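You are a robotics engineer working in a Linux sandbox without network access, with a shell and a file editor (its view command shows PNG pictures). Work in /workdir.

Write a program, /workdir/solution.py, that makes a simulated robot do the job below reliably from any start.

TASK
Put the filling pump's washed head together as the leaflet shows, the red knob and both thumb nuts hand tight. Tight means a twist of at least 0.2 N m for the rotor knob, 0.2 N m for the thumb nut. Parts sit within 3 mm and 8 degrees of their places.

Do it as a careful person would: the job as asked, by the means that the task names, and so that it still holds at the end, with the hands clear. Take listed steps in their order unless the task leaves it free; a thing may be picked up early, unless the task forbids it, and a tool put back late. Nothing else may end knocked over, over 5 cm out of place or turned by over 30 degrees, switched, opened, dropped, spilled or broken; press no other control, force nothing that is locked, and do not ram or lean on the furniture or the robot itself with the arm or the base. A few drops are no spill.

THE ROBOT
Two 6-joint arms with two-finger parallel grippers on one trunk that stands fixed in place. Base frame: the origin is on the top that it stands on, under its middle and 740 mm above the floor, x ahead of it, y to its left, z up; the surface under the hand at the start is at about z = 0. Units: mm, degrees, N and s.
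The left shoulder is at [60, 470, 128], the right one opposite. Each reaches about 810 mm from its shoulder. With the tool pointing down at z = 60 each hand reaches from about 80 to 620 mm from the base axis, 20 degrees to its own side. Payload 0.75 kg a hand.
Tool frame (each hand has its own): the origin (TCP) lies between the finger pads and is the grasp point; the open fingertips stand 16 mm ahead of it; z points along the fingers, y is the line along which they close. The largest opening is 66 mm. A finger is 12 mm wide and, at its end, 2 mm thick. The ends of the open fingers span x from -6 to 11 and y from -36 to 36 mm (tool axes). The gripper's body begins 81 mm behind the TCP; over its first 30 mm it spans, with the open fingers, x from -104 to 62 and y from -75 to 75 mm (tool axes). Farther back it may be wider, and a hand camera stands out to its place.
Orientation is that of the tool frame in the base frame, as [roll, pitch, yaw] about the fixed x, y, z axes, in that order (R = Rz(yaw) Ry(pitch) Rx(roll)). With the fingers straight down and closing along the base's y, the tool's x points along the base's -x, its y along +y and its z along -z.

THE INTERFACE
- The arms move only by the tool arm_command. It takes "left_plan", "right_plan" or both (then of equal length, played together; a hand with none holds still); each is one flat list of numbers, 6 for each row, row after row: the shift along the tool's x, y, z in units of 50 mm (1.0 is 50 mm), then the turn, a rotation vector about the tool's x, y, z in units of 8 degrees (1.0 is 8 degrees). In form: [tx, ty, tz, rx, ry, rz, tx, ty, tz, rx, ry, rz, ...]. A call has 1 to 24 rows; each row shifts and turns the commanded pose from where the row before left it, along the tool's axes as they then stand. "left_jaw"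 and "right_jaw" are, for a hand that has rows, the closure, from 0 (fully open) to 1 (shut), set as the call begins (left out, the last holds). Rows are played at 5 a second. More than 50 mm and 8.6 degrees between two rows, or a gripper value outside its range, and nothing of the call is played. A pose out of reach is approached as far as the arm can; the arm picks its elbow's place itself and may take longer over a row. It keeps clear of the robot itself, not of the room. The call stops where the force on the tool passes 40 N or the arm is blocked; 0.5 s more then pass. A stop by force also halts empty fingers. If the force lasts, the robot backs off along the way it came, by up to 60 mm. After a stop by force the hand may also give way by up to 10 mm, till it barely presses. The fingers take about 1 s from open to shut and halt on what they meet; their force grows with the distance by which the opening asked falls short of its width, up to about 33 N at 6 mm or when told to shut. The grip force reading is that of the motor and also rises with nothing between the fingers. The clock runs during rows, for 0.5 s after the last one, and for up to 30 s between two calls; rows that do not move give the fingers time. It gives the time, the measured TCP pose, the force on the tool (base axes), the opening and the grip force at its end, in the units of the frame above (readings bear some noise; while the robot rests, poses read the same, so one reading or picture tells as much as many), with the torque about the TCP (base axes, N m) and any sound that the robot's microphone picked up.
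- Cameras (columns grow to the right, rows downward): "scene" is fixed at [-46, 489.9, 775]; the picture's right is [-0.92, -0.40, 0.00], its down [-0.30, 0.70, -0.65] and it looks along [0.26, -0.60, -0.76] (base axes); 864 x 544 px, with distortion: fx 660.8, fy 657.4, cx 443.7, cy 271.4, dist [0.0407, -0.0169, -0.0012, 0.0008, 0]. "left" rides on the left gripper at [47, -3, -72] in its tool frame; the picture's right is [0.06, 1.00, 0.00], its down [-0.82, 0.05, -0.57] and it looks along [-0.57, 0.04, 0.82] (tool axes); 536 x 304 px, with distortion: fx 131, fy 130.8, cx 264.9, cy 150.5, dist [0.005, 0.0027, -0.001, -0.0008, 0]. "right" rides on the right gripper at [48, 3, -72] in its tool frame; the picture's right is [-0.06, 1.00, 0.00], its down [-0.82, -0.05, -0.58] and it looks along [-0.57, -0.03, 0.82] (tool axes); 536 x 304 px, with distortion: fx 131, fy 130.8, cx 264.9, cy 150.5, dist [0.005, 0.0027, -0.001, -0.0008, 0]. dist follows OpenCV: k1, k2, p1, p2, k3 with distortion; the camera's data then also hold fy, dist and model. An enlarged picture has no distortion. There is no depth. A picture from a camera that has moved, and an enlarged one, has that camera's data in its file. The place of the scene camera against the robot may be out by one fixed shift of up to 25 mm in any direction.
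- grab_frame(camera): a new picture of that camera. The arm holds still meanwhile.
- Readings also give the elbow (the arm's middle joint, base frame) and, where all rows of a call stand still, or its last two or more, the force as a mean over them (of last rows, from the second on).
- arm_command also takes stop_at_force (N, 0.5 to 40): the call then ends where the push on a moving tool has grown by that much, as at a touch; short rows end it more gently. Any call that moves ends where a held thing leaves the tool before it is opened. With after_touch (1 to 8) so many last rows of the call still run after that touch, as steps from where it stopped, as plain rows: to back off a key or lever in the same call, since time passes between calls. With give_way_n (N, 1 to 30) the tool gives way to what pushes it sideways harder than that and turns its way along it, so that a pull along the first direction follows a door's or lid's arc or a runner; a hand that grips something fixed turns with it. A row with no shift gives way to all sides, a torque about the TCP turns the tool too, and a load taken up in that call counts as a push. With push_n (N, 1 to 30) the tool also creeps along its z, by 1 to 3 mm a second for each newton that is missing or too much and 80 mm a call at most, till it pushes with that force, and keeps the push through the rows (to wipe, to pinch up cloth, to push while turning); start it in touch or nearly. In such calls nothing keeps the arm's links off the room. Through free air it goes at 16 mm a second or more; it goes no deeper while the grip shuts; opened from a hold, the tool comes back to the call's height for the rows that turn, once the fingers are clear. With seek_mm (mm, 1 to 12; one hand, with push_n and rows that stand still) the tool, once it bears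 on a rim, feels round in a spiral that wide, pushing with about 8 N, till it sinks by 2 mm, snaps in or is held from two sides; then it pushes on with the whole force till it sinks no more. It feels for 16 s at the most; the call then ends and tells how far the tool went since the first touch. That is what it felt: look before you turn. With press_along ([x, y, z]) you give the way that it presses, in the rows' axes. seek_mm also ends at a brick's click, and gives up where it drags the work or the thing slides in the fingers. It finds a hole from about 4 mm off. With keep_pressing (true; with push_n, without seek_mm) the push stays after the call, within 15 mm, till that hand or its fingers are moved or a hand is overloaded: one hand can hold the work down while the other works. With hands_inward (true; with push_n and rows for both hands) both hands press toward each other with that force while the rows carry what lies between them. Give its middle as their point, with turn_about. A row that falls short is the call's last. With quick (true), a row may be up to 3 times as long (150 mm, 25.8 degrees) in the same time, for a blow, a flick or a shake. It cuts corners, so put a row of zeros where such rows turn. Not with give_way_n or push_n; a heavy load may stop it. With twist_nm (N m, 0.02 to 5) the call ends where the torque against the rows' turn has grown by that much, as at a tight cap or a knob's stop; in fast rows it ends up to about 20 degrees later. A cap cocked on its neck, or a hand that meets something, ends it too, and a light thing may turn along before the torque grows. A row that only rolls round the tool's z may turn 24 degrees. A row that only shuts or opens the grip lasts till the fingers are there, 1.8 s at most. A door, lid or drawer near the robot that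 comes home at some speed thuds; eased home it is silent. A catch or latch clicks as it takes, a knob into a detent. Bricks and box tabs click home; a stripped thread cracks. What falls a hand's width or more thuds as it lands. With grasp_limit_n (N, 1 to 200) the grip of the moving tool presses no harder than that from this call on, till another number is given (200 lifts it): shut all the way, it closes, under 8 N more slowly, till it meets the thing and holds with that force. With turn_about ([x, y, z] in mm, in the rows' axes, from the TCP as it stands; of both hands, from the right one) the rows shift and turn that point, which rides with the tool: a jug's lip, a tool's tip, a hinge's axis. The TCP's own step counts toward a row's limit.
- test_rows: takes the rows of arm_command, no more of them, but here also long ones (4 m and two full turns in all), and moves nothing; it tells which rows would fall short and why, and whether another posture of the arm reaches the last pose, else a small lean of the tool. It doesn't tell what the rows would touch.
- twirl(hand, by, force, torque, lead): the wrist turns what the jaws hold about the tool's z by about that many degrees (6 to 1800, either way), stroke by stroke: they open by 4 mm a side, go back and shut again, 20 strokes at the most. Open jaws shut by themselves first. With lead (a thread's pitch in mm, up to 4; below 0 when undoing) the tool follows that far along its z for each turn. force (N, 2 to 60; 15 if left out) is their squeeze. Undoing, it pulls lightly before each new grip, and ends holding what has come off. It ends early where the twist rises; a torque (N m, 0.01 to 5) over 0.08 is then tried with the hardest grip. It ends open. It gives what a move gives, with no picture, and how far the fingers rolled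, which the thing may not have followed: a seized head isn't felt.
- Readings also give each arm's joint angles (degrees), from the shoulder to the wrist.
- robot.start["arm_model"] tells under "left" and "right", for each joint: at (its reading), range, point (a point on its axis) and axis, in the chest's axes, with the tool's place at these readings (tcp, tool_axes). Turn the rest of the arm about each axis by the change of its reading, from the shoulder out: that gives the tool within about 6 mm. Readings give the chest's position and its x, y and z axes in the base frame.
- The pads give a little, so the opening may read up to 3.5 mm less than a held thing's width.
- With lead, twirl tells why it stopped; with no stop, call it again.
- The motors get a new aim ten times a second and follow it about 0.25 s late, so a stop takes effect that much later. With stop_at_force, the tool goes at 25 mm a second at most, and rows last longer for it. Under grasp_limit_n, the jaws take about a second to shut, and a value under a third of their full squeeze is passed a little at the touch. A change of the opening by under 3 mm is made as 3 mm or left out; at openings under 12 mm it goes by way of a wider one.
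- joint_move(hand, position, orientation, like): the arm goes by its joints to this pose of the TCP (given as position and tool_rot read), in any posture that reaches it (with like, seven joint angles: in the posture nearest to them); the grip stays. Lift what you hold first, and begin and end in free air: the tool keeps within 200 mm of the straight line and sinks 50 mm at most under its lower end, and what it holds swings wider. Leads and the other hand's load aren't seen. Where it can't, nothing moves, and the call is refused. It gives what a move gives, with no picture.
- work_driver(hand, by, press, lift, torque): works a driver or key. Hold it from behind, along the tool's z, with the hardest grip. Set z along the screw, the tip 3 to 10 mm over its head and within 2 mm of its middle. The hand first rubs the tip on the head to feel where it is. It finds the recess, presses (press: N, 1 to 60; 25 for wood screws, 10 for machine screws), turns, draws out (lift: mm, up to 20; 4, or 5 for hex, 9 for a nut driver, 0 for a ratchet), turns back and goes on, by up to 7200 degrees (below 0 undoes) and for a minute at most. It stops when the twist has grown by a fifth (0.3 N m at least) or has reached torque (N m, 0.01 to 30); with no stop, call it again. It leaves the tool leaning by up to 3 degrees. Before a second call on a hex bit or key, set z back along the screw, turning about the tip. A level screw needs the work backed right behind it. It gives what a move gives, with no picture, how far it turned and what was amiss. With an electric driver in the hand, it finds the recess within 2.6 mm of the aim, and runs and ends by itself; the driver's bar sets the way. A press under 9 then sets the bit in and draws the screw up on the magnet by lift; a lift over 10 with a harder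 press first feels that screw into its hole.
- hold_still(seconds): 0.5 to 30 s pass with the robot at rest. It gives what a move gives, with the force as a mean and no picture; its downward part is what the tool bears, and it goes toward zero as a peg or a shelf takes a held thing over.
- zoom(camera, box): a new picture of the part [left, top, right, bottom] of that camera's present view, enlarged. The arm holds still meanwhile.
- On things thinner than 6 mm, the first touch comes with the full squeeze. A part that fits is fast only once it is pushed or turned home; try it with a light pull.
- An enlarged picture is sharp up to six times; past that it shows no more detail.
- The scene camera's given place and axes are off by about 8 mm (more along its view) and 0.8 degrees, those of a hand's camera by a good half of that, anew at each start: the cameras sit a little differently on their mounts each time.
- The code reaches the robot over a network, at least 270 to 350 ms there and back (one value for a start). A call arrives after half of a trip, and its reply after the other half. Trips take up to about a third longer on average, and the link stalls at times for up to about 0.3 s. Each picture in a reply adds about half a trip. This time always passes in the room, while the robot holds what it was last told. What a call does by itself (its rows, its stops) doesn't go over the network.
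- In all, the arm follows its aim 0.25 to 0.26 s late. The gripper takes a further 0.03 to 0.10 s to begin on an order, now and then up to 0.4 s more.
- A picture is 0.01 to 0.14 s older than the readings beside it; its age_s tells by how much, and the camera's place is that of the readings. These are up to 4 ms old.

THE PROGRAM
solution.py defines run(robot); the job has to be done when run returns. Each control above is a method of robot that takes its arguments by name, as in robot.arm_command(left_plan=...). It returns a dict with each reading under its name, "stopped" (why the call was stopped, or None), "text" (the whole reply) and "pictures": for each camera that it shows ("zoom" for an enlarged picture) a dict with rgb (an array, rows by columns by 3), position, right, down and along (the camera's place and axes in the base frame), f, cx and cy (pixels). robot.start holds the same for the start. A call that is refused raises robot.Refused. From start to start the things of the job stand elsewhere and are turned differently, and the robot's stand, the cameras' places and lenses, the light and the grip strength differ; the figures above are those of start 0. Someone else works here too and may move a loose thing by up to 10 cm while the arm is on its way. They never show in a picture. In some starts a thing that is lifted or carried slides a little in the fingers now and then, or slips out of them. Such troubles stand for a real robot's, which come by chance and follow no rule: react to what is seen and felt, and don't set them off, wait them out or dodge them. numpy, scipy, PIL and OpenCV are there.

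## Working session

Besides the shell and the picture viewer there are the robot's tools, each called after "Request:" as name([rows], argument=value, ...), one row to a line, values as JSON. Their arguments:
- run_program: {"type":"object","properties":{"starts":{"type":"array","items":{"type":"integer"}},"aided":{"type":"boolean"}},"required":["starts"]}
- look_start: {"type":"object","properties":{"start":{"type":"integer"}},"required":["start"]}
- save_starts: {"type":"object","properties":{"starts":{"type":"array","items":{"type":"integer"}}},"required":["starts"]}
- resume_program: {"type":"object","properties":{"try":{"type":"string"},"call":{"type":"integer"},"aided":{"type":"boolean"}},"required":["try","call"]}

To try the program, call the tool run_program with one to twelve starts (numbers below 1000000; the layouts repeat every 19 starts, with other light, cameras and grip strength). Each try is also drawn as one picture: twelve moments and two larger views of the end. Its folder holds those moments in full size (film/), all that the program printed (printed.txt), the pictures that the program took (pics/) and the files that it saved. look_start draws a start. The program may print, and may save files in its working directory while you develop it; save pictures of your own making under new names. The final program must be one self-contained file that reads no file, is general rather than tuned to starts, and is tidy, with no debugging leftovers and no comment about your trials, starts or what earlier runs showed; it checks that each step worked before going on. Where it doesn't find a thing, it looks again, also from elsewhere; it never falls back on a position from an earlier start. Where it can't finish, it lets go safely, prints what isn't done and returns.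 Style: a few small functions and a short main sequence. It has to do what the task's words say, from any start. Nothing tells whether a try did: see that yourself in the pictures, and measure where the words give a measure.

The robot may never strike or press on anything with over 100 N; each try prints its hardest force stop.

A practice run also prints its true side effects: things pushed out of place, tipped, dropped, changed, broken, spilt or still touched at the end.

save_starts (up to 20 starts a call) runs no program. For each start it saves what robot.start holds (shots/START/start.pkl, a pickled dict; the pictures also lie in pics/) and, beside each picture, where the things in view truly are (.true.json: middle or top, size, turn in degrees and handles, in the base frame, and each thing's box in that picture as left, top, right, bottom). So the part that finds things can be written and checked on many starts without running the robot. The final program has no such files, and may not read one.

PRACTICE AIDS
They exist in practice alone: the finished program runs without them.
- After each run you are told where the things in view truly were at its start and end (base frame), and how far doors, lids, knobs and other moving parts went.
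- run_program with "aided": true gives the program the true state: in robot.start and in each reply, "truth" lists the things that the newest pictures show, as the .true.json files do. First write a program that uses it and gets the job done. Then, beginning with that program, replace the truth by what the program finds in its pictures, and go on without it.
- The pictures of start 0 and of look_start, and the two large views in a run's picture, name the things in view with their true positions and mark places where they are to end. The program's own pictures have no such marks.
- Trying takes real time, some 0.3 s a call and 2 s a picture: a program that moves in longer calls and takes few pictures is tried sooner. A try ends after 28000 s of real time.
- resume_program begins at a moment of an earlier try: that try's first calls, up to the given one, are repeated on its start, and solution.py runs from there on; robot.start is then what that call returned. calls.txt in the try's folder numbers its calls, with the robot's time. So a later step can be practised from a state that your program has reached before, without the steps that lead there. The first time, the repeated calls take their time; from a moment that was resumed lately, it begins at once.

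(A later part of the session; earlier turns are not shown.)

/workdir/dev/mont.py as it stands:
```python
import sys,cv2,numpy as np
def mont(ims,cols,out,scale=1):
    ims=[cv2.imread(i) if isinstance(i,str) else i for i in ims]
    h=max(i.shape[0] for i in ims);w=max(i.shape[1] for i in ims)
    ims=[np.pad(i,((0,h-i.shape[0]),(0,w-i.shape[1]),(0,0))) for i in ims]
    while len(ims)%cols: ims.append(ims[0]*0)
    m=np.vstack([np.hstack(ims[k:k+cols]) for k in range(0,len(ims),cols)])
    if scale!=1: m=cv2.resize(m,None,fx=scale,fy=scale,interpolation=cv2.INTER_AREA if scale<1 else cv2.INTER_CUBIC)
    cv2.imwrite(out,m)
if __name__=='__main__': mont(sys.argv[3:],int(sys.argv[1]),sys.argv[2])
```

```bash
cd /workdir; cat dev/p7_cell.py
```

```text
# ---------------------------------------------------------------- the table as the robot knows it

TILES = [(x, y, 3) for x in range(30, 480, 70) for y in range(-420, 421, 70)]
LEDGE = [(x, y, DECK) for x in (-55, 0, 55) for y in (-57, 57)]  # where a part can be stood on the pump
OUTLOOKS = [(x, y) for y in (-215, 215) for x in (350, 270, 190, 115)]
MORE_OUTLOOKS = [(350, 0), (260, 0), (170, 0), (330, 400), (230, 400), (330, -400), (230, -400)]


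class Cell:
    def __init__(self, robot):
        self.robot, self.arms = robot, [Arm(robot, "right"), Arm(robot, "left")]
        self.pump, self.board, self.loose, self.fitted = None, [], [], []
        self.lost_at = None

    def head(self):
        """The pump's posts and what has been fitted to them, in the pump's frame."""
        return [(POSTS, pose())] + [thing.solid for thing in self.fitted]

    def spot(self, kind):
        """Where on the pump the next part of this kind goes."""
        count = sum(thing.kind is kind for thing in self.fitted)
        return pose((*{ROLLER: PINS, NUT: STUDS}.get(kind, [(0, 0)])[count], kind.seat))

    def solids(self, but=None):
        built = [(model, self.pump @ X) for model, X in [(BODY, pose())] + self.head()]
        return built + self.board + [thing.solid for thing in self.loose if thing is not but]

    def obstacles(self, but):
        """All that the hand must keep clear of; the leaflet leans somewhere behind the pump and the parts."""
        foot = max(self.pump[0, 3] + 140, 370, *(thing.points[:, 0].max() + 20 for thing in self.loose))
        return self.solids(but) + [(STANDS, pose()), (WALL, pose((foot, 0, 0), (0, 20, 0)))]

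    def use(self, arm):
        """Get the other arm out of this one's way."""
        for other in self.arms:
            if other is not arm:
                other.park()
        return arm

    def handiest(self, point):
        """The arm that reaches a point with ease; if both do, the one that is down there already."""
        return self.use(min(self.arms, key=lambda arm: max(norm((point - arm.shoulder)[:2]), 520) - (arm.tool[2, 3] < 185)))

    def clear_hands(self):
        """Open and lift any hand that is down among the things."""
        for arm in self.arms:
            arm.relax()
            if arm.tool[2, 3] < TRAVEL_HEIGHT - 40:
                with suppress(Trouble):
                    arm.grip(min(arm.gap + 8, 66))
                    arm.rise(40)

    def find_pump(self):
        for arm in self.arms:
            arm.relax()
            arm.find_fingers()
            arm.park()
        for guess, _ in locate_pump(self.robot)[:3]:
            with suppress(Trouble):
                self.pump = calibrate(self.arms, guess)
                return
        raise Trouble("the pump wasn't found")

    def follow_pump(self, arm, blockers=()):
        """Measure the pump afresh, since it slides when it is pushed."""
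        view = arm.look(carry(self.pump, POSTS.points), 8)
        guesses = spread(self.pump, yaws=(-3, 0, 3))
        X, score = match(view, Group(self.head()), guesses, 12, 0.6, blockers, (3, 0.05, 0.05, 1))[0]
        if score > 0.33:
            self.pump = X

    def find_board(self):
        arm = self.use(self.arms[1])
        arm.travel(pose((215, 215, 270)) @ DOWN)
        view = arm.look([(60, 50, 0), (60, 380, 0), (440, 215, 0)])
        guesses = spread(pose((250, 215, 0)), range(-105, 106, 30), yaws=range(-18, 19, 3))
        X, score = match(view, BOARD, guesses, 17, 2.0, self.solids(), (9, 1, 0.2, 3), keep=12)[0]
        self.board = [(BOARD, pose((*X[:2, 3], 0), UP * turn_of(X)[2]))] * bool(score > 0.35)

    def scan(self, x, y, kinds):
        """The parts of these kinds that a hand sees from high over that place."""
        arm = self.use(self.arms[int(y >= 0)])
        arm.travel(pose((x, y, TRAVEL_HEIGHT)) @ DOWN, 66)
        view = arm.look([(x - 100, y - 180, 10), (x - 100, y + 180, 10), (x + 70, y, 10)], 2)
        fitted = [Thing(thing.kind, self.pump @ thing.pose) for thing in self.fitted]
        head = [(side, 10, min(thing.middle[2] + 5, 110)) for thing in fitted[-1:] for side in (-30, 30)]
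        spots = np.vstack([TILES, carry(self.pump, LEDGE + [(-45, 0, DECK), (45, 0, DECK)] + head)])
        return [thing for kind in kinds for thing in search(view, kind, spots, 40, [(BODY, self.pump)])
                if not any(other.kind is kind and thing.overlaps(other) for other in fitted)]

    def survey(self):
        self.loose = sift([thing for x, y in OUTLOOKS for thing in self.scan(x, y, KINDS)], [], SEQUENCE)

    def find(self, kind):
        """A loose part of this kind; if none is known, it is looked for, first where it was lost."""
        outlooks = OUTLOOKS + MORE_OUTLOOKS
        if self.lost_at is not None:
            outlooks = [np.clip(self.lost_at[:2], (150, -330), (350, 330))] + sorted(
                outlooks, key=lambda at: norm(at - self.lost_at[:2]))
        for x, y in outlooks:
            if not any(thing.kind is kind for thing in self.loose):
                self.loose = sift(self.scan(x, y, [kind]), self.loose, SEQUENCE[len(self.fitted):])
        for thing in self.loose:
            if thing.kind is kind:
                return thing
        raise Trouble(f"no {kind.name} was found")

    def lose(self, thing):
        self.loose.remove(thing)
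        self.lost_at = thing.middle
```

```bash
cd /workdir; cat dev/p8_work.py
```

```text
# ---------------------------------------------------------------- taking a part

def clearings(arm, thing, obstacles):
    """Where a part can lie on the bare table with its top toward the arm, each with a cost for the lack of room."""
    spots = np.array([(x, y, 3) for x in range(110, 400, 25) for y in range(-40, 320, 25)])
    room = np.min([model.distance(carry(inv(X), spots)) + 30 * (model is BOARD) for model, X in obstacles], 0)
    lying = pose(UP * thing.kind.width / 2) @ about("y", -90) @ pose(-thing.kind.model.middle)
    return [(20 - room[i] / 10, pose(spots[i] * [1, 1, 0], UP * (heading(arm, spots[i]) + yaw)) @ lying)
            for i in np.argsort(-room)[:4] for yaw in (-30, 0, 30)]


def choose(cell, thing):
    """Plan to fit a part at once if that goes well; else to stand it on the pump, or to lay it where there is room."""
    kind, obstacles = thing.kind, cell.obstacles(but=thing)
    seats = [(0, cell.pump @ cell.spot(kind) @ about("z", yaw)) for yaw in kind.fits]
    plans = [replace(best_plan(cell.arms, thing, seats, kind.entry - kind.seat + HOVER,
                               lambda lean: (lean / 15) ** 2 if lean <= 30 else np.inf, obstacles), final=True)]
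    if plans[0].cost > 6 and len(kind.fits) > 1:
        ledges = [(6, cell.pump @ pose(at, UP * yaw)) for at in LEDGE for yaw in ANY[::2] if kind is not NUT or at[1] < 0]
        plans.append(best_plan(cell.arms, thing, ledges, 20, lambda lean: 0 if lean < 75 else np.inf, obstacles))
    if min(plan.cost for plan in plans) > 25 and tilt_of(thing.pose) > 60:
        plans.append(best_plan(cell.arms, thing, clearings(cell.arms[1], thing, obstacles), 20, lambda lean: 0, obstacles))
    plan = min(plans, key=lambda p: p.cost)
    if plan.cost > 150:
        raise Trouble(f"the {kind.name} is out of reach")
    return plan


def inspect(arm, thing, blockers, reach):
    """A close look at a part that should be within reach mm of its known pose. Gives the part as it is seen."""
    view = arm.look(thing.points, reach)
    leans = [(0, 0, 0), swing(thing.pose[:3, 2], UP)] + [18 * T[:3, 0] for T in rests(QUARTERS)]
    guesses = [moved(thing.pose, UP * z, lean, thing.middle) for z in (-4, 0, 4) for lean in leans]
    if thing.kind.screwed and tilt_of(thing.pose) > 60:
        guesses += [X @ moved(pose(), turn=(180, 0, 0), pivot=thing.kind.hold) for X in guesses]
    return Thing(thing.kind, *match(view, thing.kind.model, guesses, reach, 0.6, blockers, (5, 5, 12, 12), keep=8)[0])


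def approach(cell, thing):
    """Hover over a part, and look and plan again until the plan holds."""
    plan = choose(cell, thing)
    for _ in range(4):
        cell.use(plan.arm).travel(moved(plan.start @ plan.grasp.tool, UP * 30), thing.kind.width + SPARE)
        seen = inspect(plan.arm, thing, cell.solids(but=thing), 15)
        if seen.score < 0.43:
            cell.lose(thing)
            raise Trouble(f"the {thing.kind.name} isn't where it was")
        thing.pose = seen.pose
        plan = choose(cell, thing)
        if plan.arm.near(moved(plan.start @ plan.grasp.tool, UP * 30)):
            return plan
    raise Trouble(f"no steady way to grip the {thing.kind.name}")


class Load:
    """A part in a hand, from its pick-up until it is let go."""

    def __init__(self, cell, thing, plan):
        self.cell, self.thing, self.kind, self.plan, self.arm = cell, thing, thing.kind, plan, plan.arm
        self.held = inv(plan.grasp.tool)

    @property
    def pose(self):
        return self.arm.tool @ self.held

    def caught(self):
        return abs(self.arm.gap + 1 - self.kind.width) < 3.5

    def pick(self):
        arm, T = self.arm, self.plan.start @ self.plan.grasp.tool
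        arm.move(moved(T, UP * 25), moved(T, UP * 14), step=6, gap=self.kind.width + SPARE)
        arm.move(moved(T, UP * 6), step=4)
        arm.settle(T, 1.5, 2, 3)
        self.held = inv(arm.tool) @ self.plan.start
        self.held[1, 3] -= carry(self.held, self.kind.hold)[1]
        arm.grip(0)
        if not self.caught():
            raise Trouble(f"the {self.kind.name} wasn't caught")
        self.cell.lose(self.thing)
        arm.rise(35)
        self.look()

    def look(self):
        """Measure how the part lies in the fingers; if it isn't plainly as it was, it is looked for more widely."""
        kind, fits = self.kind, []
        view = self.arm.look(carry(self.pose, kind.model.points), 6)
        for slides, leans in [((-3, 0, 3), (-8, 0, 8)), (range(-9, 10, 3), range(-40, 41, 10))]:
            guesses = [self.arm.tool @ moved(self.held, UP * z, (0, lean, 0), carry(self.held, kind.hold))
                       for z in slides for lean in leans]
            if not fits or fits[0][1] < 0.55:
                fits += match(view, kind.model, guesses, max(slides) + 3, 0.4, [], (4, 4, 8, 8), keep=5)
        X, score = max(fits, key=lambda fit: fit[1])
        if score < 0.35 or not self.caught():
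            raise Trouble(f"the {kind.name} isn't seen in the hand")
        self.held = inv(self.arm.tool) @ X

    def set_down(self, goal):
        self.arm.travel(moved(goal, UP * 20) @ inv(self.held))
        with suppress(Trouble):
            self.look()
        for height in (10, 4, 0, -2):
            if (self.pose - goal)[2, 3] > 0:
                self.arm.move(moved(goal, UP * height) @ inv(self.held), step=4)
        self.cell.loose.insert(0, Thing(self.kind, goal))
        self.let_go(35)

    def let_go(self, lift):
        self.arm.grip(max(self.arm.gap, self.kind.width) + 7)
        self.cell.lost_at = self.arm.tool[:3, 3]
        self.arm.rise(lift)
        self.arm.relax()

    def give_up(self):
        """Put the part back if it is still held; else remember where the hand lost it."""
        self.arm.relax()
        if self.thing in self.cell.loose:
            self.let_go(35)
        elif self.arm.gap > 5 and self.arm.reply[self.arm.side + "_grip_force"] > 5:
            self.set_down(self.plan.start)
        else:
            self.cell.lost_at = self.arm.tool[:3, 3]


# ---------------------------------------------------------------- putting a part on its guides

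class Fitting:
    """A held part on its way onto its guides."""

    def __init__(self, load):
        self.load, self.kind, self.arm, self.cell = load, load.kind, load.arm, load.cell
        self.spot, self.entry = inv(load.cell.pump) @ load.plan.goal, self.kind.entry - self.kind.seat

    def tool_at(self, height):
        return moved(self.cell.pump @ self.spot, UP * height) @ inv(self.load.held)

    @property
    def height(self):
        """How far the part is over its seat."""
        return (self.load.pose - self.cell.pump @ self.spot)[2, 3]

    def look(self):
        """Measure the held part and the pump from one place."""
        self.load.look()
        self.cell.follow_pump(self.arm, [(self.kind.model, self.load.pose)])
        if norm(turn_of(self.load.plan.grasp.tool @ self.load.held)) > 25 and self.kind.fits is not ANY:
            raise Trouble(f"the {self.kind.name} has slipped in the fingers")

    def line_up(self):
        self.arm.travel(self.tool_at(self.entry + HOVER))
        self.look()
        self.arm.move(self.tool_at(self.entry + 7), step=4)
        self.look()
        self.arm.settle(self.tool_at(self.entry + 4), 0.7, 2.5, 5)

    def lower(self, to):
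        """Go down step by step. Tells whether the part got there without being held up."""
        aim = self.height
        with suppress(Trouble):
            while self.height > to + 1 and aim > to - 4:
                aim = max(aim - (4 if aim > self.entry - 6 or aim < to + 8 else 7), to - 4)
                self.arm.move(self.tool_at(aim), step=10)
                if self.height > aim + 7 or self.arm.reply[self.arm.side + "_contact_force"][2] > 12:
                    break
        return self.height < to + 2.5

    def seek(self):
        """Feel round for the way in."""
        with suppress(Trouble):
            self.arm.command(np.zeros((2, 6)), push_n=6, seek_mm=3, press_along=(-UP @ self.arm.tool[:3, :3]).tolist())
        self.arm.relax()

    def slide_on(self):
        """Slide the part home or, if it is screwed, onto the tip of its thread, and let go of it."""
        depth = self.entry - 3.8 if self.kind.screwed else 0
        for _ in range(3):
            self.line_up()
            if self.lower(depth) or self.seek() or self.lower(depth):
                return self.load.let_go(self.entry - depth + 20)
            self.arm.rise(self.entry + HOVER - self.height)
        raise Trouble(f"the {self.kind.name} doesn't go on")


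def check(cell, kind, arm=None):
    """The next part of a kind, if it is seen on its guides: by a hand that is there already, or from two sides."""
    thread = (kind.entry - kind.seat) * kind.screwed
    for roll in [None] * bool(arm) + [40, -40]:
        middle = carry(cell.pump @ cell.spot(kind), kind.model.middle)
        if roll:
            arm = cell.handiest(middle)
            arm.travel(viewpoint(arm, middle, 100, 15, roll=roll))
        halfway = cell.spot(kind) @ pose(UP * thread / 2)
        cell.follow_pump(arm, [(kind.model, cell.pump @ halfway)])
        meant = Thing(kind, cell.pump @ halfway)
        cell.loose = [thing for thing in cell.loose if not (thing.kind is kind and thing.overlaps(meant))]
        seen = inspect(arm, meant, cell.solids(), 8)
        miss = inv(meant.pose) @ seen.pose
        if seen.score > 0.45 and norm(miss[:2, 3]) < 3 and abs(miss[2, 3]) < 3 + thread / 2 and norm(turn_of(miss)) < 7:
            return seen
    cell.loose[:0] = [seen] * bool(seen.score > 0.55)
    return None


def put_on(cell, kind):
    """Fetch a part, changing the grip on it as often as needed, and put it on the pump. Gives the arm that did it."""
    for _ in range(5):
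        thing = cell.find(kind)
        if kind is TRACK:  # once held, it hides the pump
            plan = choose(cell, thing)
            cell.use(plan.arm).travel(moved(plan.goal @ plan.grasp.tool, UP * 90))
            cell.follow_pump(plan.arm)
        load = Load(cell, thing, approach(cell, thing))
        try:
            load.pick()
            if load.plan.final:
                Fitting(load).slide_on()
                return load.arm
            load.set_down(load.plan.goal)
        except Trouble:
            load.give_up()
            raise
    raise Trouble(f"no good grip on the {kind.name}")


# ---------------------------------------------------------------- screwing

STROKE = 160        # the wrist turns from minus to plus this angle
LIGHT, FIRM = 10, 200
ENOUGH, AMPLE = 0.3, 0.38  # N m as read; both leave room for the wrist's own friction


def over(arm, thing):
    """The tool's pose at the start of a stroke: upright, unless the arm has to lean it a little to reach."""
    for lean in range(7):
        T = viewpoint(arm, carry(thing.pose, thing.kind.hold), 16 - thing.kind.depth, lean)
        if joints(arm.shoulder, T)[2] > 23:
            break
    return T @ about("z", -STROKE - joints(arm.shoulder, T)[5])


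def regrip(arm, thing):
    """Open, turn the wrist back and centre the fingers on a part that sits on its thread."""
    arm.grip(thing.kind.width + SPARE)
    arm.move(moved(arm.tool, UP))
    arm.roll(-STROKE)
    seen = inspect(arm, thing, [], 6)
    if seen.score > 0.4:
        thing.pose = pose(seen.pose[:3, 3])
    arm.settle(over(arm, thing), 1.3, 2, 4)


def squeeze(arm, thing, force):
    arm.grip(0, force)
    if abs(arm.gap + 1 - thing.kind.width) > 3.5:
        raise Trouble(f"the {thing.kind.name} isn't on its thread")


def tighten(arm):
    """Turn on until the twist is ample or the stroke ends. Gives the greatest twist."""
    twists = [0]
    if not arm.roll(STROKE - 40, 7, twist_nm=0.2):
        while max(twists) < AMPLE and len(twists) < 12 and arm.aim[5] < STROKE:
            arm.roll(arm.aim[5] + 5)
            twists.append(arm.reply[arm.side + "_torque"][2])
    return max(twists)


def screw_home(cell, thing):
    """Run a part down with a light grip, then tighten it until a fresh, firm grip finds it tight and seated."""
    arm = cell.handiest(thing.middle)
    arm.travel(moved(over(arm, thing), UP * 25), thing.kind.width + SPARE)
    near_seat, tight = False, 0
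    for _ in range(20):
        regrip(arm, thing)
        left = thing.pose[2, 3] - thing.kind.seat
        near_seat = left < (3.5 if near_seat else 2)
        squeeze(arm, thing, FIRM if near_seat else LIGHT)
        if near_seat:
            tight = tight + 1 if tighten(arm) > ENOUGH else 0
        else:
            near_seat = not arm.roll(STROKE, twist_nm=0.1)
        if tight == 2:
            break
    arm.grip(thing.kind.width + SPARE)
    arm.rise(35)
    if tight < 2:
        raise Trouble(f"the {thing.kind.name} isn't tight")


# ---------------------------------------------------------------- the job

def fit(cell, kind):
    """Put the next part in its place, trying again when something goes wrong."""
    for attempt in range(8):
        try:
            thing = attempt and check(cell, kind) or check(cell, kind, put_on(cell, kind))
            if not thing:
                raise Trouble(f"the {kind.name} doesn't sit in its place")
            if kind.screwed:
                screw_home(cell, thing)
            cell.fitted.append(Thing(kind, cell.spot(kind)))
            return
        except Trouble as trouble:
            print(f"trying again: {trouble}")
            cell.clear_hands()
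    raise Trouble(f"the {kind.name} couldn't be fitted")


def run(robot):
    cell = Cell(robot)
    try:
        cell.find_pump()
        cell.find_board()
        cell.survey()
        for kind in SEQUENCE:
            fit(cell, kind)
    except (Trouble, robot.Refused) as trouble:
        print(f"{trouble}; not done:", ", ".join(kind.name for kind in SEQUENCE[len(cell.fitted):]))
    with suppress(Trouble, robot.Refused):
        cell.clear_hands()
        for arm in cell.arms:
            arm.park()
```

```bash
cd /workdir; cat dev/hook.py dev/off.py dev/sum.sh dev/t5.py; for s in 20 24; do echo == $s; cut -c1-200 runs/021_start$s/log.txt | head -70; done
```

```text
# ================= development hook =================
import pickle as _pk, time as _tm, os as _os
np.set_printoptions(suppress=True, linewidth=220, precision=1)
_LOG = open('log.txt', 'w', buffering=1)
_S = dict(n=0, view=None, img=None, t=0, truth=None, call=0)
_STD = {'t', 'truth', 'chest position', 'chest axes'} | {f'{s}_{k}' for s in ('left', 'right') for k in ('position', 'tool_rot', 'contact_force', 'torque', 'finger_gap', 'grip_force', 'joint angles', 'elbow', 'mean_force')}
def log(*a): print(*a, file=_LOG)
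def _flush():
    if _S['img'] is not None: cv2.imwrite(f"v{_S['n']:03}.jpg", _S['img'], [1, 88])
class _Proxy:
    def __init__(s, r): s._r = r; s.start = r.start; s.Refused = r.Refused; _S['truth'] = r.start.get('truth')
    def __getattr__(s, name):
        f = getattr(s._r, name)
        def call(**k):
            r = f(**k); _S['call'] += 1
            if r.get('truth'): _S['truth'] = r['truth']
            _S['t'] = r.get('t', _S['t'])
            if name != 'zoom':
                side = k.get('hand') or ('left' if 'left_plan' in k else 'right')
                kk = {a.replace('_plan', '').replace('left', 'L').replace('right', 'R'): (len(b) // 6 if a.endswith('plan') else b) for a, b in k.items() if a != 'press_along'}
                extra = [l for l in r['text'].split('\n') if l.split(':')[0] not in _STD and 'joints allow' not in l and '_mean force' not in l]
                log(f"  #{_S['call']} {_S['t']} {name[:5].replace('arm_c', '')}", *[f'{a}={round(b,2) if isinstance(b,float) else b}' for a, b in kk.items()], '|', r.get(side + '_position'), 'F', r.get(side + '_contact_force'), 'M', r.get(side + '_torque'), 'g', r.get(side + '_finger_gap'), r.get(side + '_grip_force'), 'STOP' if r.get('stopped') else '', ' / '.join(extra)[:400])
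            return r
        return call
_View_init = View.__init__
def _vi(s, picture, camera):
    _View_init(s, picture, camera); _flush(); _S['n'] += 1; s.n = _S['n']; _S['view'] = s
    _S['img'] = np.ascontiguousarray(s.rgb[:, :, ::-1]); cv2.putText(_S['img'], str(s.n), (3, 14), 0, .5, (0, 0, 255), 1)
    s.picture = picture
View.__init__ = _vi
_look = Arm.look
def _lk(s, *a, **k):
    v = _look(s, *a, **k)
    _pk.dump(dict(picture={k: (cv2.imencode('.png', x)[1] if k == 'rgb' else x) for k, x in v.picture.items()}, camera=v.camera, tool=s.tool, gap=s.gap, side=s.side, reading=s.reading, mount=s.mount, truth=_S['truth']), open(f'v{v.n:03}.pkl', 'wb'))
    return v
Arm.look = _lk
_depth = [0]
def _name(m):
    for k, v in globals().items():
        if v is m or (isinstance(v, Kind) and v.model is m): return k
    return type(m).__name__
def _shown(view, model, X, sc, bl):
    if view is _S['view']:
        for u in view.contour(model, X, bl)[1]: cv2.circle(_S['img'], tuple((u * 16).astype(int).tolist()), 10, (0, 255, 255) if sc > .5 else (255, 0, 255), -1, cv2.LINE_AA, 4)
        _flush()
    log(f"    v{view.n} {_name(model)} {sc:.2f} at {carry(X, model.middle)} tilt {tilt_of(X):.1f} yaw {np.degrees(np.arctan2(X[1,0],X[0,0])):.1f}")
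_match, _refine = match, refine
def match(view, model, guesses, reach, grain=0.7, blockers=(), *a, **k):
    _depth[0] += 1; out = _match(view, model, guesses, reach, grain, blockers, *a, **k); _depth[0] -= 1
    if not _depth[0]: _shown(view, model, *out[0], blockers)
    return out
def refine(view, model, X, blockers=(), *a, **k):
    out = _refine(view, model, X, blockers, *a, **k)
    if not _depth[0]: _shown(view, model, *out, blockers)
    return out
_search = search
def search(view, *a):
    _depth[0] += 1; out = _search(view, *a); _depth[0] -= 1
    return out
def ck(cell, name):
    st = dict(pump=cell.pump, board=[X for _, X in cell.board], loose=[(t.kind.name, t.pose) for t in cell.loose], fitted=[(t.kind.name, t.pose) for t in cell.fitted],
              arms=[{k: v for k, v in a.__dict__.items() if k not in ('robot', 'reply')} for a in cell.arms], call=_S['call'])
    _pk.dump(st, open(f'ck_{name}.pkl', 'wb')); log('CHECKPOINT', name, 'call', _S['call'], 't', _S['t'])
def restore(robot, f):
    st = _pk.load(open(f, 'rb')); K = {k.name: k for k in KINDS}; cell = Cell.__new__(Cell); cell.robot = robot; cell.arms = []; cell.lost_at = None; _S['call'] = st['call']
    for d in st['arms']:
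        a = Arm.__new__(Arm); a.__dict__.update(d); a.robot = robot; cell.arms.append(a)
        if a.side + '_position' in robot.start: a.note(robot.start)
    cell.pump = st['pump']; cell.board = [(BOARD, X) for X in st['board']]
    cell.loose = [Thing(K[n], X) for n, X in st['loose']]; cell.fitted = [Thing(K[n], X) for n, X in st['fitted']]
    return cell
def show(tag, T): log('   ', tag, T[:3, 3], 'turn', turn_of(T))
def tr(name): return [(t['centre'], t['tilt'], t['yaw']) for t in _S['truth'] or [] if name.split()[-1] in t['name'].split()[-1]]
def _wrapf(owner, name, before=None, after=None):
    d = owner if isinstance(owner, dict) else None
    f = d[name] if d else getattr(owner, name)
    def g(*a, **k):
        if before: before(*a, **k)
        r = f(*a, **k)
        if after: after(r, *a, **k)
        return r
    if d: d[name] = g
    else: setattr(owner, name, g)
_G = globals()
def _off(f): return inv(f.cell.pump @ f.spot) @ f.load.pose
_wrapf(_G, 'fit', lambda cell, kind: (ck(cell, len(cell.fitted)), log('=====', kind.name, _S['t'])), lambda r, c, k: log('  FITTED', k.name, _S['t']))
_wrapf(_G, 'choose', None, lambda p, cell, th: log('  plan', p.arm.side, p.grasp.lean, round(p.cost, 1), 'final' if p.final else p.goal[:3, 3]))
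_wrapf(Load, 'pick', lambda l: log('  pick', l.thing.middle, round(tilt_of(l.thing.pose)), 'truth', min(tr(l.kind.name), key=lambda t: norm(t[0] - l.thing.middle), default=None)))
_wrapf(Load, 'look', None, lambda r, l, *a: log('    held', carry(l.plan.grasp.tool @ l.held, l.kind.hold) - l.kind.hold, turn_of(l.plan.grasp.tool @ l.held), l.arm.gap))
_wrapf(Load, 'give_up', lambda l: log('  GIVE UP', l.arm.gap))
_wrapf(Cell, 'survey', None, lambda r, c: [log('  found', t.kind.name, t.middle, round(t.score, 2), round(tilt_of(t.pose))) for t in c.loose])
_wrapf(Cell, 'follow_pump', lambda c, *a: _S.update(old=c.pump), lambda r, c, arm, *a: log('    pump', arm.side, (inv(_S['old']) @ c.pump)[:3, 3], round(turn_of(inv(_S['old']) @ c.pump)[2], 1), 'z', round(c.pump[2, 3], 1)))
_wrapf(_G, 'check', None, lambda r, c, k, *a: log('  CHECK', k.name, r and ((inv(c.pump @ c.spot(k)) @ r.pose)[:3, 3], round(r.score, 2), round(tilt_of(r.pose), 1))))
_wrapf(Fitting, 'line_up', None, lambda r, f: show('lined', _off(f)))
_wrapf(Fitting, 'lower', None, lambda r, f, *a: show(f'lowered {r}', _off(f)))
_wrapf(Fitting, 'seek', None, lambda r, f, *a: show('SOUGHT', _off(f)))
_wrapf(_G, 'regrip', None, lambda r, arm, th: log('  regrip', arm.side, 'left', round(th.pose[2, 3] - th.kind.seat, 1), 'off', (arm.tool - over(arm, th))[:3, 3], min(tr(th.kind.name), key=lambda t: norm(t[0] - th.middle), default=None), 'elbow', round(arm.reading[2])))
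_wrapf(_G, 'tighten', None, lambda r, arm: log('  TWIST', r, 'at', round(arm.reading[5])))
def _ti(s, *a): Exception.__init__(s, *a); 'torque grew' in a[0] or 'sank' in a[0] or log('  TROUBLE', *a)
Trouble.__init__ = _ti
_run = globals().get('run')
def run(robot):
    t = _tm.time()
    try: (globals().get('experiment') or _run)(_Proxy(robot))
    except Exception as e:
        import traceback; log(traceback.format_exc()); print('CRASH', repr(e))
    finally: _flush(); log('real', round(_tm.time() - t), 'cpu', round(_tm.process_time()))
def _mv(r, s, *poses, **k):
    if k.get('step', 45) <= 6 and norm((s.tool - poses[-1])[:3, 3]) > 7: log('    BIGMISS', s.side, (s.tool - poses[-1])[:3, 3])
    if k.get('step', 45) <= 6 and _S.get('joints'):
        g = joints(s.shoulder, poses[-1]) - s.zero_error
        with np.printoptions(precision=2): log('       miss', s.reading - g, 'lead', s.aim - s.reading + s.sag(s.reading), 'lag', s.lag[0, :5], s.lag[1, :5], 'xyz', np.round((s.tool - poses[-1])[:3, 3], 1))
_wrapf(Arm, 'move', None, _mv)
import sys,pickle,glob,time,json; sys.path.insert(0,'/workdir/dev')
from main import *
import main
from mont import mont
np.set_printoptions(suppress=True, linewidth=220, precision=1)
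NAMES={'pump rotor':ROTOR,'pump roller':ROLLER,'rotor disc':DISC,'rotor knob':KNOB,'tube track':TRACK,'pump cover':COVER,'thumb nut':NUT}
def load(f):
    d=pickle.load(open(f,'rb')); p=dict(d['picture']); p['rgb']=cv2.imdecode(p['rgb'],-1)
    v=View(p,d['camera']); v.d=d
    for o in Fingers(d['gap']).outlines: v.blank(carry(d['tool'],o))
    return v
def truth(s): return json.load(open(f'/workdir/shots/{s%19}/pics/000_scene.true.json'))['things']
def draw(v,items,s=1):
    im=cv2.resize(v.rgb[:,:,::-1],None,fx=s,fy=s,interpolation=cv2.INTER_CUBIC)
    for model,X in items:
        for u in v.contour(model,X)[1]: cv2.circle(im,tuple((((u+.5)*s-.5)*16).astype(int).tolist()),9,(0,255,255),-1,cv2.LINE_AA,4)
    return im
def tguesses(t):
    k=NAMES[t['name']]; c=np.array(t['centre']); base=pose(c,UP*t['yaw'])@pose(-k.model.middle)
    if t['tilt']<2: return [base]
    if t['tilt']>80: return [pose(c,UP*a)@about('x',90)@pose(-k.model.middle) for a in range(0,360,15)]
    return [moved(base,turn=t['tilt']*np.array([np.cos(a),np.sin(a),0]),pivot=c) for a in np.arange(12)*np.pi/6]
#!/bin/bash
# sum.sh RUN : one-glance summary of each start of a run
for d in /workdir/runs/$1_start*; do echo "--- $(basename $d)"; grep -E 'TROUBLE|FITTED|SOUGHT|TWIST|GIVE|Error|^real' $d/log.txt | sed -E 's/ +/ /g; s/FITTED (thumb )?//; s/SOUGHT.*/SOUGHT/' | cut -c1-110 | tr '\n' ';'; echo; done
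from off import *
class A:
    def __init__(s,side): s.side=side; s.shoulder=np.array([60,470 if side=='left' else -470,128])
arms=[A('right'),A('left')]
def world(s):
    T=truth(s); t=[t for t in T if t['name']=='filling pump'][0]; pump=pose((*t['centre'][:2],0),UP*t['yaw'])
    t=[t for t in T if t['name']=='rotor parts board'][0]; board=pose((*t['centre'][:2],0),UP*(t['yaw']+90))
    try: seen=pickle.load(open(f'/tmp/things{s}.pkl','rb'))
    except OSError: seen=[]
    things=[]
    for t in T:
        if t['name'] not in NAMES: continue
        k=NAMES[t['name']]; g=tguesses(t); c=np.array(t['centre'])
        if t['tilt']>80:
            m=[X for n,X in seen if n==k.name and norm(carry(X,k.model.middle)-c)<18]
            ax=m[0][:3,2] if m else about('z',t['yaw'])[:3,0]
            X=max(g,key=lambda X:X[:3,2]@ax); X=moved(X,UP*.4)
        else: X=max(g,key=lambda X:min(BOARD.distance(carry(inv(board)@X,k.model.points)).min(),carry(X,k.model.points)[:,2].min()))
        things.append(Thing(k,X))
    return pump,board,things
SPOTS=[(x,y) for x in (-55,0,55) for y in (-57,57)]
if __name__=='__main__':
  for s in map(int,sys.argv[1:]):
    pump,board,things=world(s); fitted=[]; line=[]; t0=time.time()
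    for k in SEQUENCE:
        th=[t for t in things if t.kind is k][0]; things.remove(th)
        obs=[(STANDS,pose()),(BODY,pump),(POSTS,pump),(BOARD,board)]+[t.solid for t in things+fitted]
        n=sum(t.kind is k for t in fitted); xy=PINS[n] if k is ROLLER else STUDS[n] if k is NUT else (0,0)
        goals=[(0,pump@pose((*xy,k.seat),UP*y)) for y in k.fits]
        lc=lambda l:(l/15)**2 if l<=(4 if k.screwed else 30) else np.inf
        p=best_plan(arms,th,goals,k.entry-k.seat+HOVER,lc,obs); txt=f'{p.arm.side[0]}{p.grasp.lean}:{p.cost:.0f}' if p.arm else '-'
        if p.cost>6:
            sg=[(0,pump@pose((x,y,DECK),UP*yaw)) for x,y in SPOTS for yaw in ANY[::2] if k is not NUT or y<0]
            q=best_plan(arms,th,sg,20,lambda l:0,obs) if k not in(TRACK,COVER) else Plan(np.inf)
            if q.arm:
                r=best_plan(arms,Thing(k,q.goal),goals,k.entry-k.seat+HOVER,lc,obs)
                txt+=f'({q.arm.side[0]}{q.grasp.lean}:{q.cost:.0f}>'+(f'{r.arm.side[0]}{r.grasp.lean}:{r.cost:.0f})' if r.arm else '-)')
        line.append(k.name[-3:]+('*' if tilt_of(th.pose)>60 else '')+' '+txt); fitted.append(Thing(k,goals[0][1]))
    print(s,*line,round(time.time()-t0),'s',sep=' ')
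== 20
  #1 0.9 joint hand=right position=[301.0443469030066, -469.99936276430776, 328.1359166032465] orientation=[-179.90090991428332, -0.06550071092783752, -179.99999392149357] like=[0.1, -19.1, 0.0, 90.9,
    v1 Fingers 0.83 at [ 300.9 -468.8  308.9] tilt 179.6 yaw -179.8
  #3 3.4  R=5 | [301.3, -398.1, 200.4] F [4.1, 2.0, 4.2] M [-0.04, 0.32, 0.01] g 66.1 0.1  
  #4 4.5 joint hand=left position=[257.14241568287497, 375.04356078199726, 310.24692226872924] orientation=[-179.95630070023108, -0.09239675827735486, 179.99852748762908] like=[25.6, -24.2, 0.0, 98.5,
    v2 Fingers 0.91 at [258.7 373.5 290.4] tilt 179.4 yaw 179.6
  #6 7.0  L=5 | [301.8, 399.6, 202.5] F [2.4, -1.3, 4.3] M [0.13, 0.15, 0.0] g 66.1 0.1  
    v3 PUMP 0.66 at [173.   58.7  83.3] tilt 1.1 yaw 97.7
  #8 12.5  R=14 | [160.6, 8.2, 211.8] F [-2.2, -10.2, -3.7] M [-0.15, 0.16, -0.01] g 66.1 0.1  
    v4 POSTS 0.48 at [171.2  25.5  96.6] tilt 1.9 yaw 95.1
  #10 16.6  R=12 | [195.6, 20.7, 199.1] F [-3.7, -6.4, -2.3] M [0.13, -0.2, -0.08] g 66.1 0.1  
  #11 17.6  R=1 | [195.4, 22.0, 189.9] F [0.7, 1.3, 4.3] M [-0.28, -0.01, 0.08] g 66.1 0.1  
    v5 POSTS 0.75 at [169.2  32.   97.3] tilt 3.4 yaw 96.7
  #13 22.0  R=13 | [141.0, -117.5, 240.1] F [2.1, 6.2, 3.7] M [-0.1, -0.02, 0.02] g 66.1 0.0  
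    v6 POSTS 0.64 at [186.3  35.1  95.1] tilt 0.7 yaw 96.8
  #15 26.3  R=13 | [142.3, 5.3, 178.8] F [0.6, 1.2, 5.1] M [-0.25, 0.12, -0.15] g 66.1 0.1  
  #16 27.3  R=1 | [142.1, 5.6, 167.2] F [-0.6, 1.5, 4.9] M [-0.29, 0.1, -0.09] g 66.1 0.0  
    v7 POSTS 0.65 at [185.   35.7  96.9] tilt 0.7 yaw 96.5
  #18 31.0  R=10 | [184.7, -38.6, 198.5] F [4.3, 10.9, 3.7] M [-0.27, 0.03, 0.12] g 66.1 0.0  
  #19 32.0  R=1 | [184.4, -39.7, 197.8] F [5.4, 11.9, 3.4] M [-0.29, 0.04, 0.1] g 66.1 0.1  
    v8 POSTS 0.63 at [182.2  37.3  92.5] tilt 0.1 yaw 97.2
  #21 36.1  R=12 | [292.6, -398.1, 201.3] F [2.3, 0.7, -0.8] M [0.16, -0.21, 0.0] g 66.1 0.2  
  #22 39.3  L=12 | [168.6, 84.5, 195.5] F [-0.1, 0.4, 0.3] M [0.27, 0.11, 0.01] g 66.1 0.0  
  #23 40.4  L=1 | [169.0, 83.0, 186.4] F [1.1, -1.5, 5.1] M [0.22, 0.13, 0.0] g 66.1 0.0  
    v9 POSTS 0.63 at [174.5  36.4  88.5] tilt 2.2 yaw 97.2
  #25 44.6  L=12 | [133.8, 54.8, 178.2] F [0.6, -2.2, 5.0] M [0.22, 0.09, 0.11] g 66.1 0.1  
  #26 45.6  L=1 | [133.7, 55.0, 166.4] F [-0.6, -2.0, 4.2] M [0.2, 0.06, 0.14] g 66.1 0.0  
    v10 POSTS 0.66 at [170.6  42.  100.4] tilt 0.6 yaw 99.2
  #28 49.7  L=12 | [133.6, 187.5, 245.8] F [-1.1, -5.1, 5.4] M [0.32, 0.0, -0.01] g 66.1 0.1  
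    v11 POSTS 0.60 at [172.   42.9  93.5] tilt 0.4 yaw 98.2
  #30 53.8  L=12 | [193.2, 77.0, 177.5] F [2.0, -1.7, 4.3] M [0.23, 0.07, -0.13] g 66.1 0.1  
  #31 55.0  L=1 | [193.1, 77.4, 164.3] F [0.6, -1.7, 5.5] M [0.23, 0.03, -0.15] g 66.1 0.1  
    v12 POSTS 0.69 at [172.3  40.2  93.2] tilt 0.1 yaw 98.4
  #33 61.1  L=22 | [304.9, 401.3, 200.1] F [7.2, -2.5, 1.6] M [-0.14, -0.22, 0.0] g 66.1 0.1  
  #34 63.4  L=7 | [219.2, 215.7, 269.3] F [-2.3, 3.7, -5.0] M [-0.15, -0.05, 0.0] g 66.1 0.0  
    v13 BOARD 0.67 at [223.  264.9   7.7] tilt 0.1 yaw 0.7
  #36 67.4  L=7 | [306.1, 401.6, 200.5] F [4.5, -2.2, 5.0] M [0.16, 0.29, 0.01] g 66.1 0.0  
  #37 69.6  R=7 R_jaw=0.0 | [343.2, -221.9, 200.9] F [-6.3, -5.9, -4.8] M [-0.06, 0.08, 0.05] g 66.1 0.1  
  #39 78.9  R=4 R_jaw=0.0 | [267.8, -219.6, 200.4] F [2.9, 3.2, 0.4] M [0.18, -0.27, -0.01] g 66.1 0.1  
  #41 91.8  R=4 R_jaw=0.0 | [189.6, -218.2, 200.4] F [4.4, 8.1, 1.6] M [0.14, -0.16, 0.04] g 66.1 0.1  
  #43 105.3  R=4 R_jaw=0.0 | [115.1, -219.6, 202.5] F [2.6, 7.0, 3.5] M [0.04, -0.07, 0.0] g 66.1 0.0  
  #45 118.3  R=8 | [293.9, -402.0, 203.8] F [0.1, 0.7, 1.4] M [-0.06, 0.3, -0.01] g 66.1 0.0  
  #46 120.5  L=7 L_jaw=0.0 | [351.7, 213.3, 199.4] F [-8.5, 6.2, -4.1] M [-0.11, -0.26, 0.02] g 66.1 0.1  
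  #48 130.5  L=4 L_jaw=0.0 | [274.4, 212.5, 198.9] F [7.2, -8.2, 3.8] M [0.19, 0.24, -0.01] g 66.1 0.2  
  #50 140.6  L=4 L_jaw=0.0 | [193.7, 211.5, 199.3] F [3.5, -8.5, 4.4] M [0.27, 0.18, 0.0] g 66.1 0.0  
  #52 152.2  L=4 L_jaw=0.0 | [119.8, 209.8, 201.3] F [0.4, -8.8, 3.3] M [-0.14, -0.13, -0.04] g 66.1 0.1  
  found track [ 307.2 -164.1   26.4] 0.82 0
  found cover [ 192.8 -138.4   17.8] 0.83 0
  found disc [263.2 205.4   8. ] 0.77 1
  found rotor [278.6 310.9  24.1] 0.77 0
  found knob [215.4 325.3  16. ] 0.81 2
  found thumb nut [215.8 266.5  12. ] 0.82 16
  found thumb nut [121.2 323.1   7.8] 0.7 24
  found roller [ 96.3 270.9   8.5] 0.75 92
  found roller [107.9 363.5  14.3] 0.71 1
  found roller [171.2 351.3  13.5] 0.66 1
  found roller [171.1 261.9  14.9] 0.63 1
CHECKPOINT 0 call 53 t 152.2
===== rotor 152.2
  plan left 0 0.2 final
  #54 165.4  L=22 L_jaw=0.03 | [281.0, 309.4, 65.2] F [0.8, -0.4, 3.5] M [0.22, 0.08, -0.01] g 66.1 0.0  
  #55 166.5  L=1 L_jaw=0.03 | [280.2, 307.5, 54.2] F [1.7, -0.5, 3.9] M [0.22, 0.17, -0.02] g 66.1 0.2  
    v22 ROTOR 0.72 at [279.4 309.5  25.2] tilt 0.3 yaw 12.5
  plan left 0 -0.7 final
  pick [279.4 309.5  25.2] 0 truth ([280.0, 310.0, 26.0], 0, -78.0)
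  #57 169.0  L=3 L_jaw=0.03 | [281.0, 306.5, 37.8] F [1.2, -1.0, 5.2] M [0.09, 0.25, 0.05] g 66.1 0.2  
  #58 170.0  L=1 | [280.3, 305.2, 30.9] F [2.4, -0.9, 5.3] M [0.25, 0.17, -0.07] g 66.1 0.1  
  #59 171.1  L=1 | [280.7, 306.3, 23.9] F [1.0, -2.0, 5.4] M [0.12, 0.31, 0.06] g 66.1 0.1  
  #60 173.1  L=2 grasp_limit_n=200 L_jaw=1.0 | [281.2, 307.5, 23.4] F [-0.2, 0.5, 3.2] M [-0.14, -0.18, 0.0] g 52.4 32.7  
  #61 174.6  L=3 | [281.7, 308.0, 56.8] F [0.3, 0.0, -7.6] M [-0.12, -0.29, -0.07] g 52.4 33.1  
    v23 ROTOR 0.64 at [280.4 309.5  59.1] tilt 0.4 yaw 12.1
== 24
  #1 0.9 joint hand=right position=[286.50670769101833, -33.32003103904027, 280.15524669715677] orientation=[179.5345287088813, 0.16291739219565837, -179.79627728053413] like=[62.6, 39.1, 0.0, 21.7, 0
    v1 Fingers 0.92 at [296.4 -31.7 244.6] tilt 179.3 yaw -180.0
  #3 4.7  R=11 | [302.2, -398.5, 198.0] F [6.7, 2.8, 1.9] M [-0.08, 0.24, -0.03] g 65.9 0.1  
  #4 5.8 joint hand=left position=[339.4318350208114, 243.87426341256304, 276.9594226330705] orientation=[-179.86795175173478, 0.08466311877300363, 179.89660591238905] like=[39.0, 1.1, 0.0, 80.4, 0.1,
    v2 Fingers 0.90 at [336.3 247.  255.3] tilt 179.3 yaw 179.8
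  #6 8.6  L=6 | [301.5, 397.2, 199.8] F [6.2, -2.4, 4.3] M [0.18, 0.26, 0.02] g 65.9 0.1  
    v3 PUMP 0.59 at [259.  -47.   65.1] tilt 0.8 yaw -90.5
  #8 13.4  R=11 | [239.8, -90.1, 197.1] F [-0.5, -2.4, -2.0] M [-0.16, 0.15, 0.0] g 65.9 0.0  
  #9 14.5  R=1 | [240.3, -89.5, 192.5] F [2.8, 4.5, 2.5] M [-0.19, 0.18, 0.0] g 65.9 0.0  
    v4 POSTS 0.64 at [221.5 -51.2  95.5] tilt 0.2 yaw -86.9
  #11 18.9  R=13 | [238.3, -88.7, 181.4] F [0.1, -0.6, 3.5] M [-0.19, 0.06, 0.13] g 65.9 0.0  
  #12 20.1  R=1 | [237.2, -89.0, 168.8] F [0.6, 0.5, 4.4] M [-0.28, 0.08, 0.12] g 65.9 0.1  
    v5 POSTS 0.74 at [220.  -46.3  96. ] tilt 1.8 yaw -87.5
  #14 24.2  R=12 | [166.9, -193.8, 241.1] F [2.9, 5.4, 3.7] M [-0.22, 0.19, 0.03] g 65.9 0.1  
    v6 POSTS 0.64 at [227.  -43.4  99.5] tilt 0.3 yaw -89.8
  #16 28.3  R=12 | [183.7, -67.5, 182.2] F [0.7, 0.5, 3.6] M [-0.19, 0.12, -0.1] g 65.9 0.0  
  #17 29.4  R=1 | [183.4, -68.1, 169.2] F [-0.2, 1.1, 4.5] M [-0.23, 0.11, -0.12] g 65.9 0.0  
    v7 POSTS 0.71 at [227.6 -53.6  93.2] tilt 0.4 yaw -90.1
  #19 33.8  R=13 | [301.4, -394.9, 201.3] F [5.6, 2.9, 0.0] M [0.0, -0.27, -0.05] g 65.9 0.0  
  #20 37.3  L=13 | [210.1, -5.5, 202.3] F [-3.6, 9.6, -3.1] M [0.07, -0.03, 0.06] g 65.9 0.0  
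  #21 38.4  L=1 | [211.7, -7.4, 188.4] F [-0.4, -0.9, 4.2] M [0.22, 0.18, 0.02] g 65.9 0.0  
    v8 POSTS 0.72 at [229.2 -51.4  91.8] tilt 1.9 yaw -88.4
  #23 43.0  L=12 | [189.1, -35.0, 185.0] F [0.4, -1.4, 4.2] M [0.23, 0.1, 0.1] g 65.9 0.1  
  #24 44.3  L=2 | [189.0, -34.5, 173.4] F [1.0, -7.3, 4.0] M [0.24, 0.15, 0.16] g 65.9 0.1  
    v9 POSTS 0.72 at [218.1 -51.1  95.8] tilt 1.2 yaw -89.5
  #26 48.8  L=13 | [178.3, 93.3, 243.0] F [0.5, -6.0, 0.2] M [-0.21, -0.12, 0.0] g 65.9 0.0  
    v10 POSTS 0.68 at [224.9 -50.1  93.4] tilt 0.2 yaw -89.8
  #28 53.1  L=13 | [242.9, -14.0, 174.7] F [0.4, -1.7, 3.7] M [0.26, 0.04, -0.07] g 65.9 0.2  
  #29 54.3  L=1 | [243.6, -13.9, 162.9] F [1.0, -0.9, 4.0] M [0.27, 0.03, -0.09] g 65.9 0.0  
    v11 POSTS 0.75 at [224.6 -52.2  93.1] tilt 0.3 yaw -89.7
  #31 60.5  L=22 | [306.3, 404.2, 199.9] F [5.2, -2.6, 4.0] M [0.11, 0.27, 0.03] g 65.9 0.0  
  #32 62.8  L=7 | [221.6, 219.4, 266.3] F [-0.5, 1.7, -2.5] M [-0.01, 0.11, -0.06] g 65.9 0.0  
    v12 BOARD 0.57 at [223.8 163.7   8.2] tilt 0.1 yaw 0.0
  #34 67.3  L=7 | [305.1, 406.2, 200.1] F [4.0, -1.4, 4.8] M [0.16, 0.25, 0.04] g 65.9 0.0  
  #35 69.6  R=7 R_jaw=0.0 | [347.0, -211.7, 207.0] F [-8.0, -5.7, -4.1] M [0.22, -0.14, -0.02] g 65.9 0.0  
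  #37 82.7  R=4 R_jaw=0.0 | [268.1, -211.7, 200.7] F [4.7, 7.4, 3.3] M [-0.15, 0.27, 0.03] g 65.9 0.1  
  #39 95.5  R=4 R_jaw=0.0 | [187.3, -210.9, 203.2] F [2.1, 4.4, 0.7] M [0.2, -0.19, -0.01] g 65.9 0.1  
  #41 109.2  R=4 R_jaw=0.0 | [110.2, -211.3, 203.0] F [1.5, 4.6, 0.9] M [0.14, -0.08, -0.03] g 65.9 0.0  
  #43 121.1  R=8 | [301.6, -395.7, 204.0] F [2.6, 0.9, 2.3] M [-0.08, 0.27, 0.03] g 65.9 0.1  
  #44 123.5  L=7 L_jaw=0.0 | [351.9, 217.8, 201.6] F [-4.7, 5.2, -3.2] M [0.17, 0.07, 0.0] g 65.9 0.0  
  #46 133.2  L=4 L_jaw=0.0 | [275.0, 215.7, 198.5] F [6.7, -8.7, 2.9] M [0.18, 0.27, 0.04] g 65.9 0.1  
  #48 144.2  L=4 L_jaw=0.0 | [195.9, 212.5, 199.9] F [2.3, -7.1, 1.5] M [-0.01, -0.13, 0.02] g 65.9 0.0  
  #50 154.1  L=4 L_jaw=0.0 | [121.3, 214.0, 197.8] F [1.5, -5.6, 1.7] M [0.19, 0.13, 0.0] g 65.9 0.0  
  found track [ 288.1 -230.8   25.6] 0.81 1
  found cover [ 141.9 -270.1   16.3] 0.82 1
  found disc [328.6 115.8   6.5] 0.75 2
  found rotor [278.8 207.9  24.2] 0.77 0
  found knob [204.  194.6  17.4] 0.91 6
  found thumb nut [215.3  98.1   7.4] 0.77 25
  found thumb nut [112.3 199.2   9.6] 0.7 39
  found roller [163.8 255.4  13. ] 0.77 2
  found roller [105.8 120.8   9.6] 0.76 92
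  found roller [ 97.9 100.    8.1] 0.74 90
  found roller [217.5  57.1  12.7] 0.68 92
CHECKPOINT 0 call 51 t 154.1
===== rotor 154.1
  plan left 0 1.4 final
  #52 164.2  L=9 L_jaw=0.03 | [284.3, 207.6, 65.9] F [-0.2, -2.1, 4.6] M [0.2, 0.05, 0.0] g 65.9 0.1  
  #53 165.3  L=1 L_jaw=0.03 | [284.9, 208.4, 52.9] F [1.1, -1.5, 4.9] M [0.23, 0.12, -0.01] g 65.9 0.0  
    v21 ROTOR 0.78 at [279.4 207.8  25.8] tilt 0.1 yaw 12.1
  plan left 10 0.0 final
  pick [279.4 207.8  25.8] 0 truth ([280.0, 210.0, 26.0], 0, -78.0)
  #55 167.9  L=3 L_jaw=0.03 | [283.7, 207.0, 38.3] F [0.7, -1.4, 3.8] M [0.2, 0.16, 0.08] g 65.9 0.0  
  #56 169.1  L=1 | [283.0, 206.3, 30.2] F [0.4, -0.9, 3.9] M [0.23, 0.22, 0.1] g 65.9 0.1  
  #57 170.2  L=1 | [282.0, 205.5, 25.6] F [0.1, -1.4, 4.4] M [0.28, 0.09, 0.04] g 65.9 0.0  
  #58 172.3  L=2 grasp_limit_n=200 L_jaw=1.0 | [281.9, 205.6, 25.1] F [0.0, -2.2, 7.9] M [0.18, 0.24, 0.13] g 52.5 32.7  
  #59 173.8  L=3 | [282.1, 206.9, 58.7] F [0.7, -2.0, -8.1] M [-0.18, -0.18, -0.08] g 52.5 32.4  
    v22 ROTOR 0.76 at [278.5 208.4  59.2] tilt 0.6 yaw 11.6
    held [ 0.2 -0.   0.3] [ 0.1 -0.1 -0.3] 52.5
  #61 179.0  L=18 | [226.0, -54.0, 156.4] F [5.2, -14.3, 3.1] M [0.19, -0.04, 0.03] g 52.5 32.5  
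```

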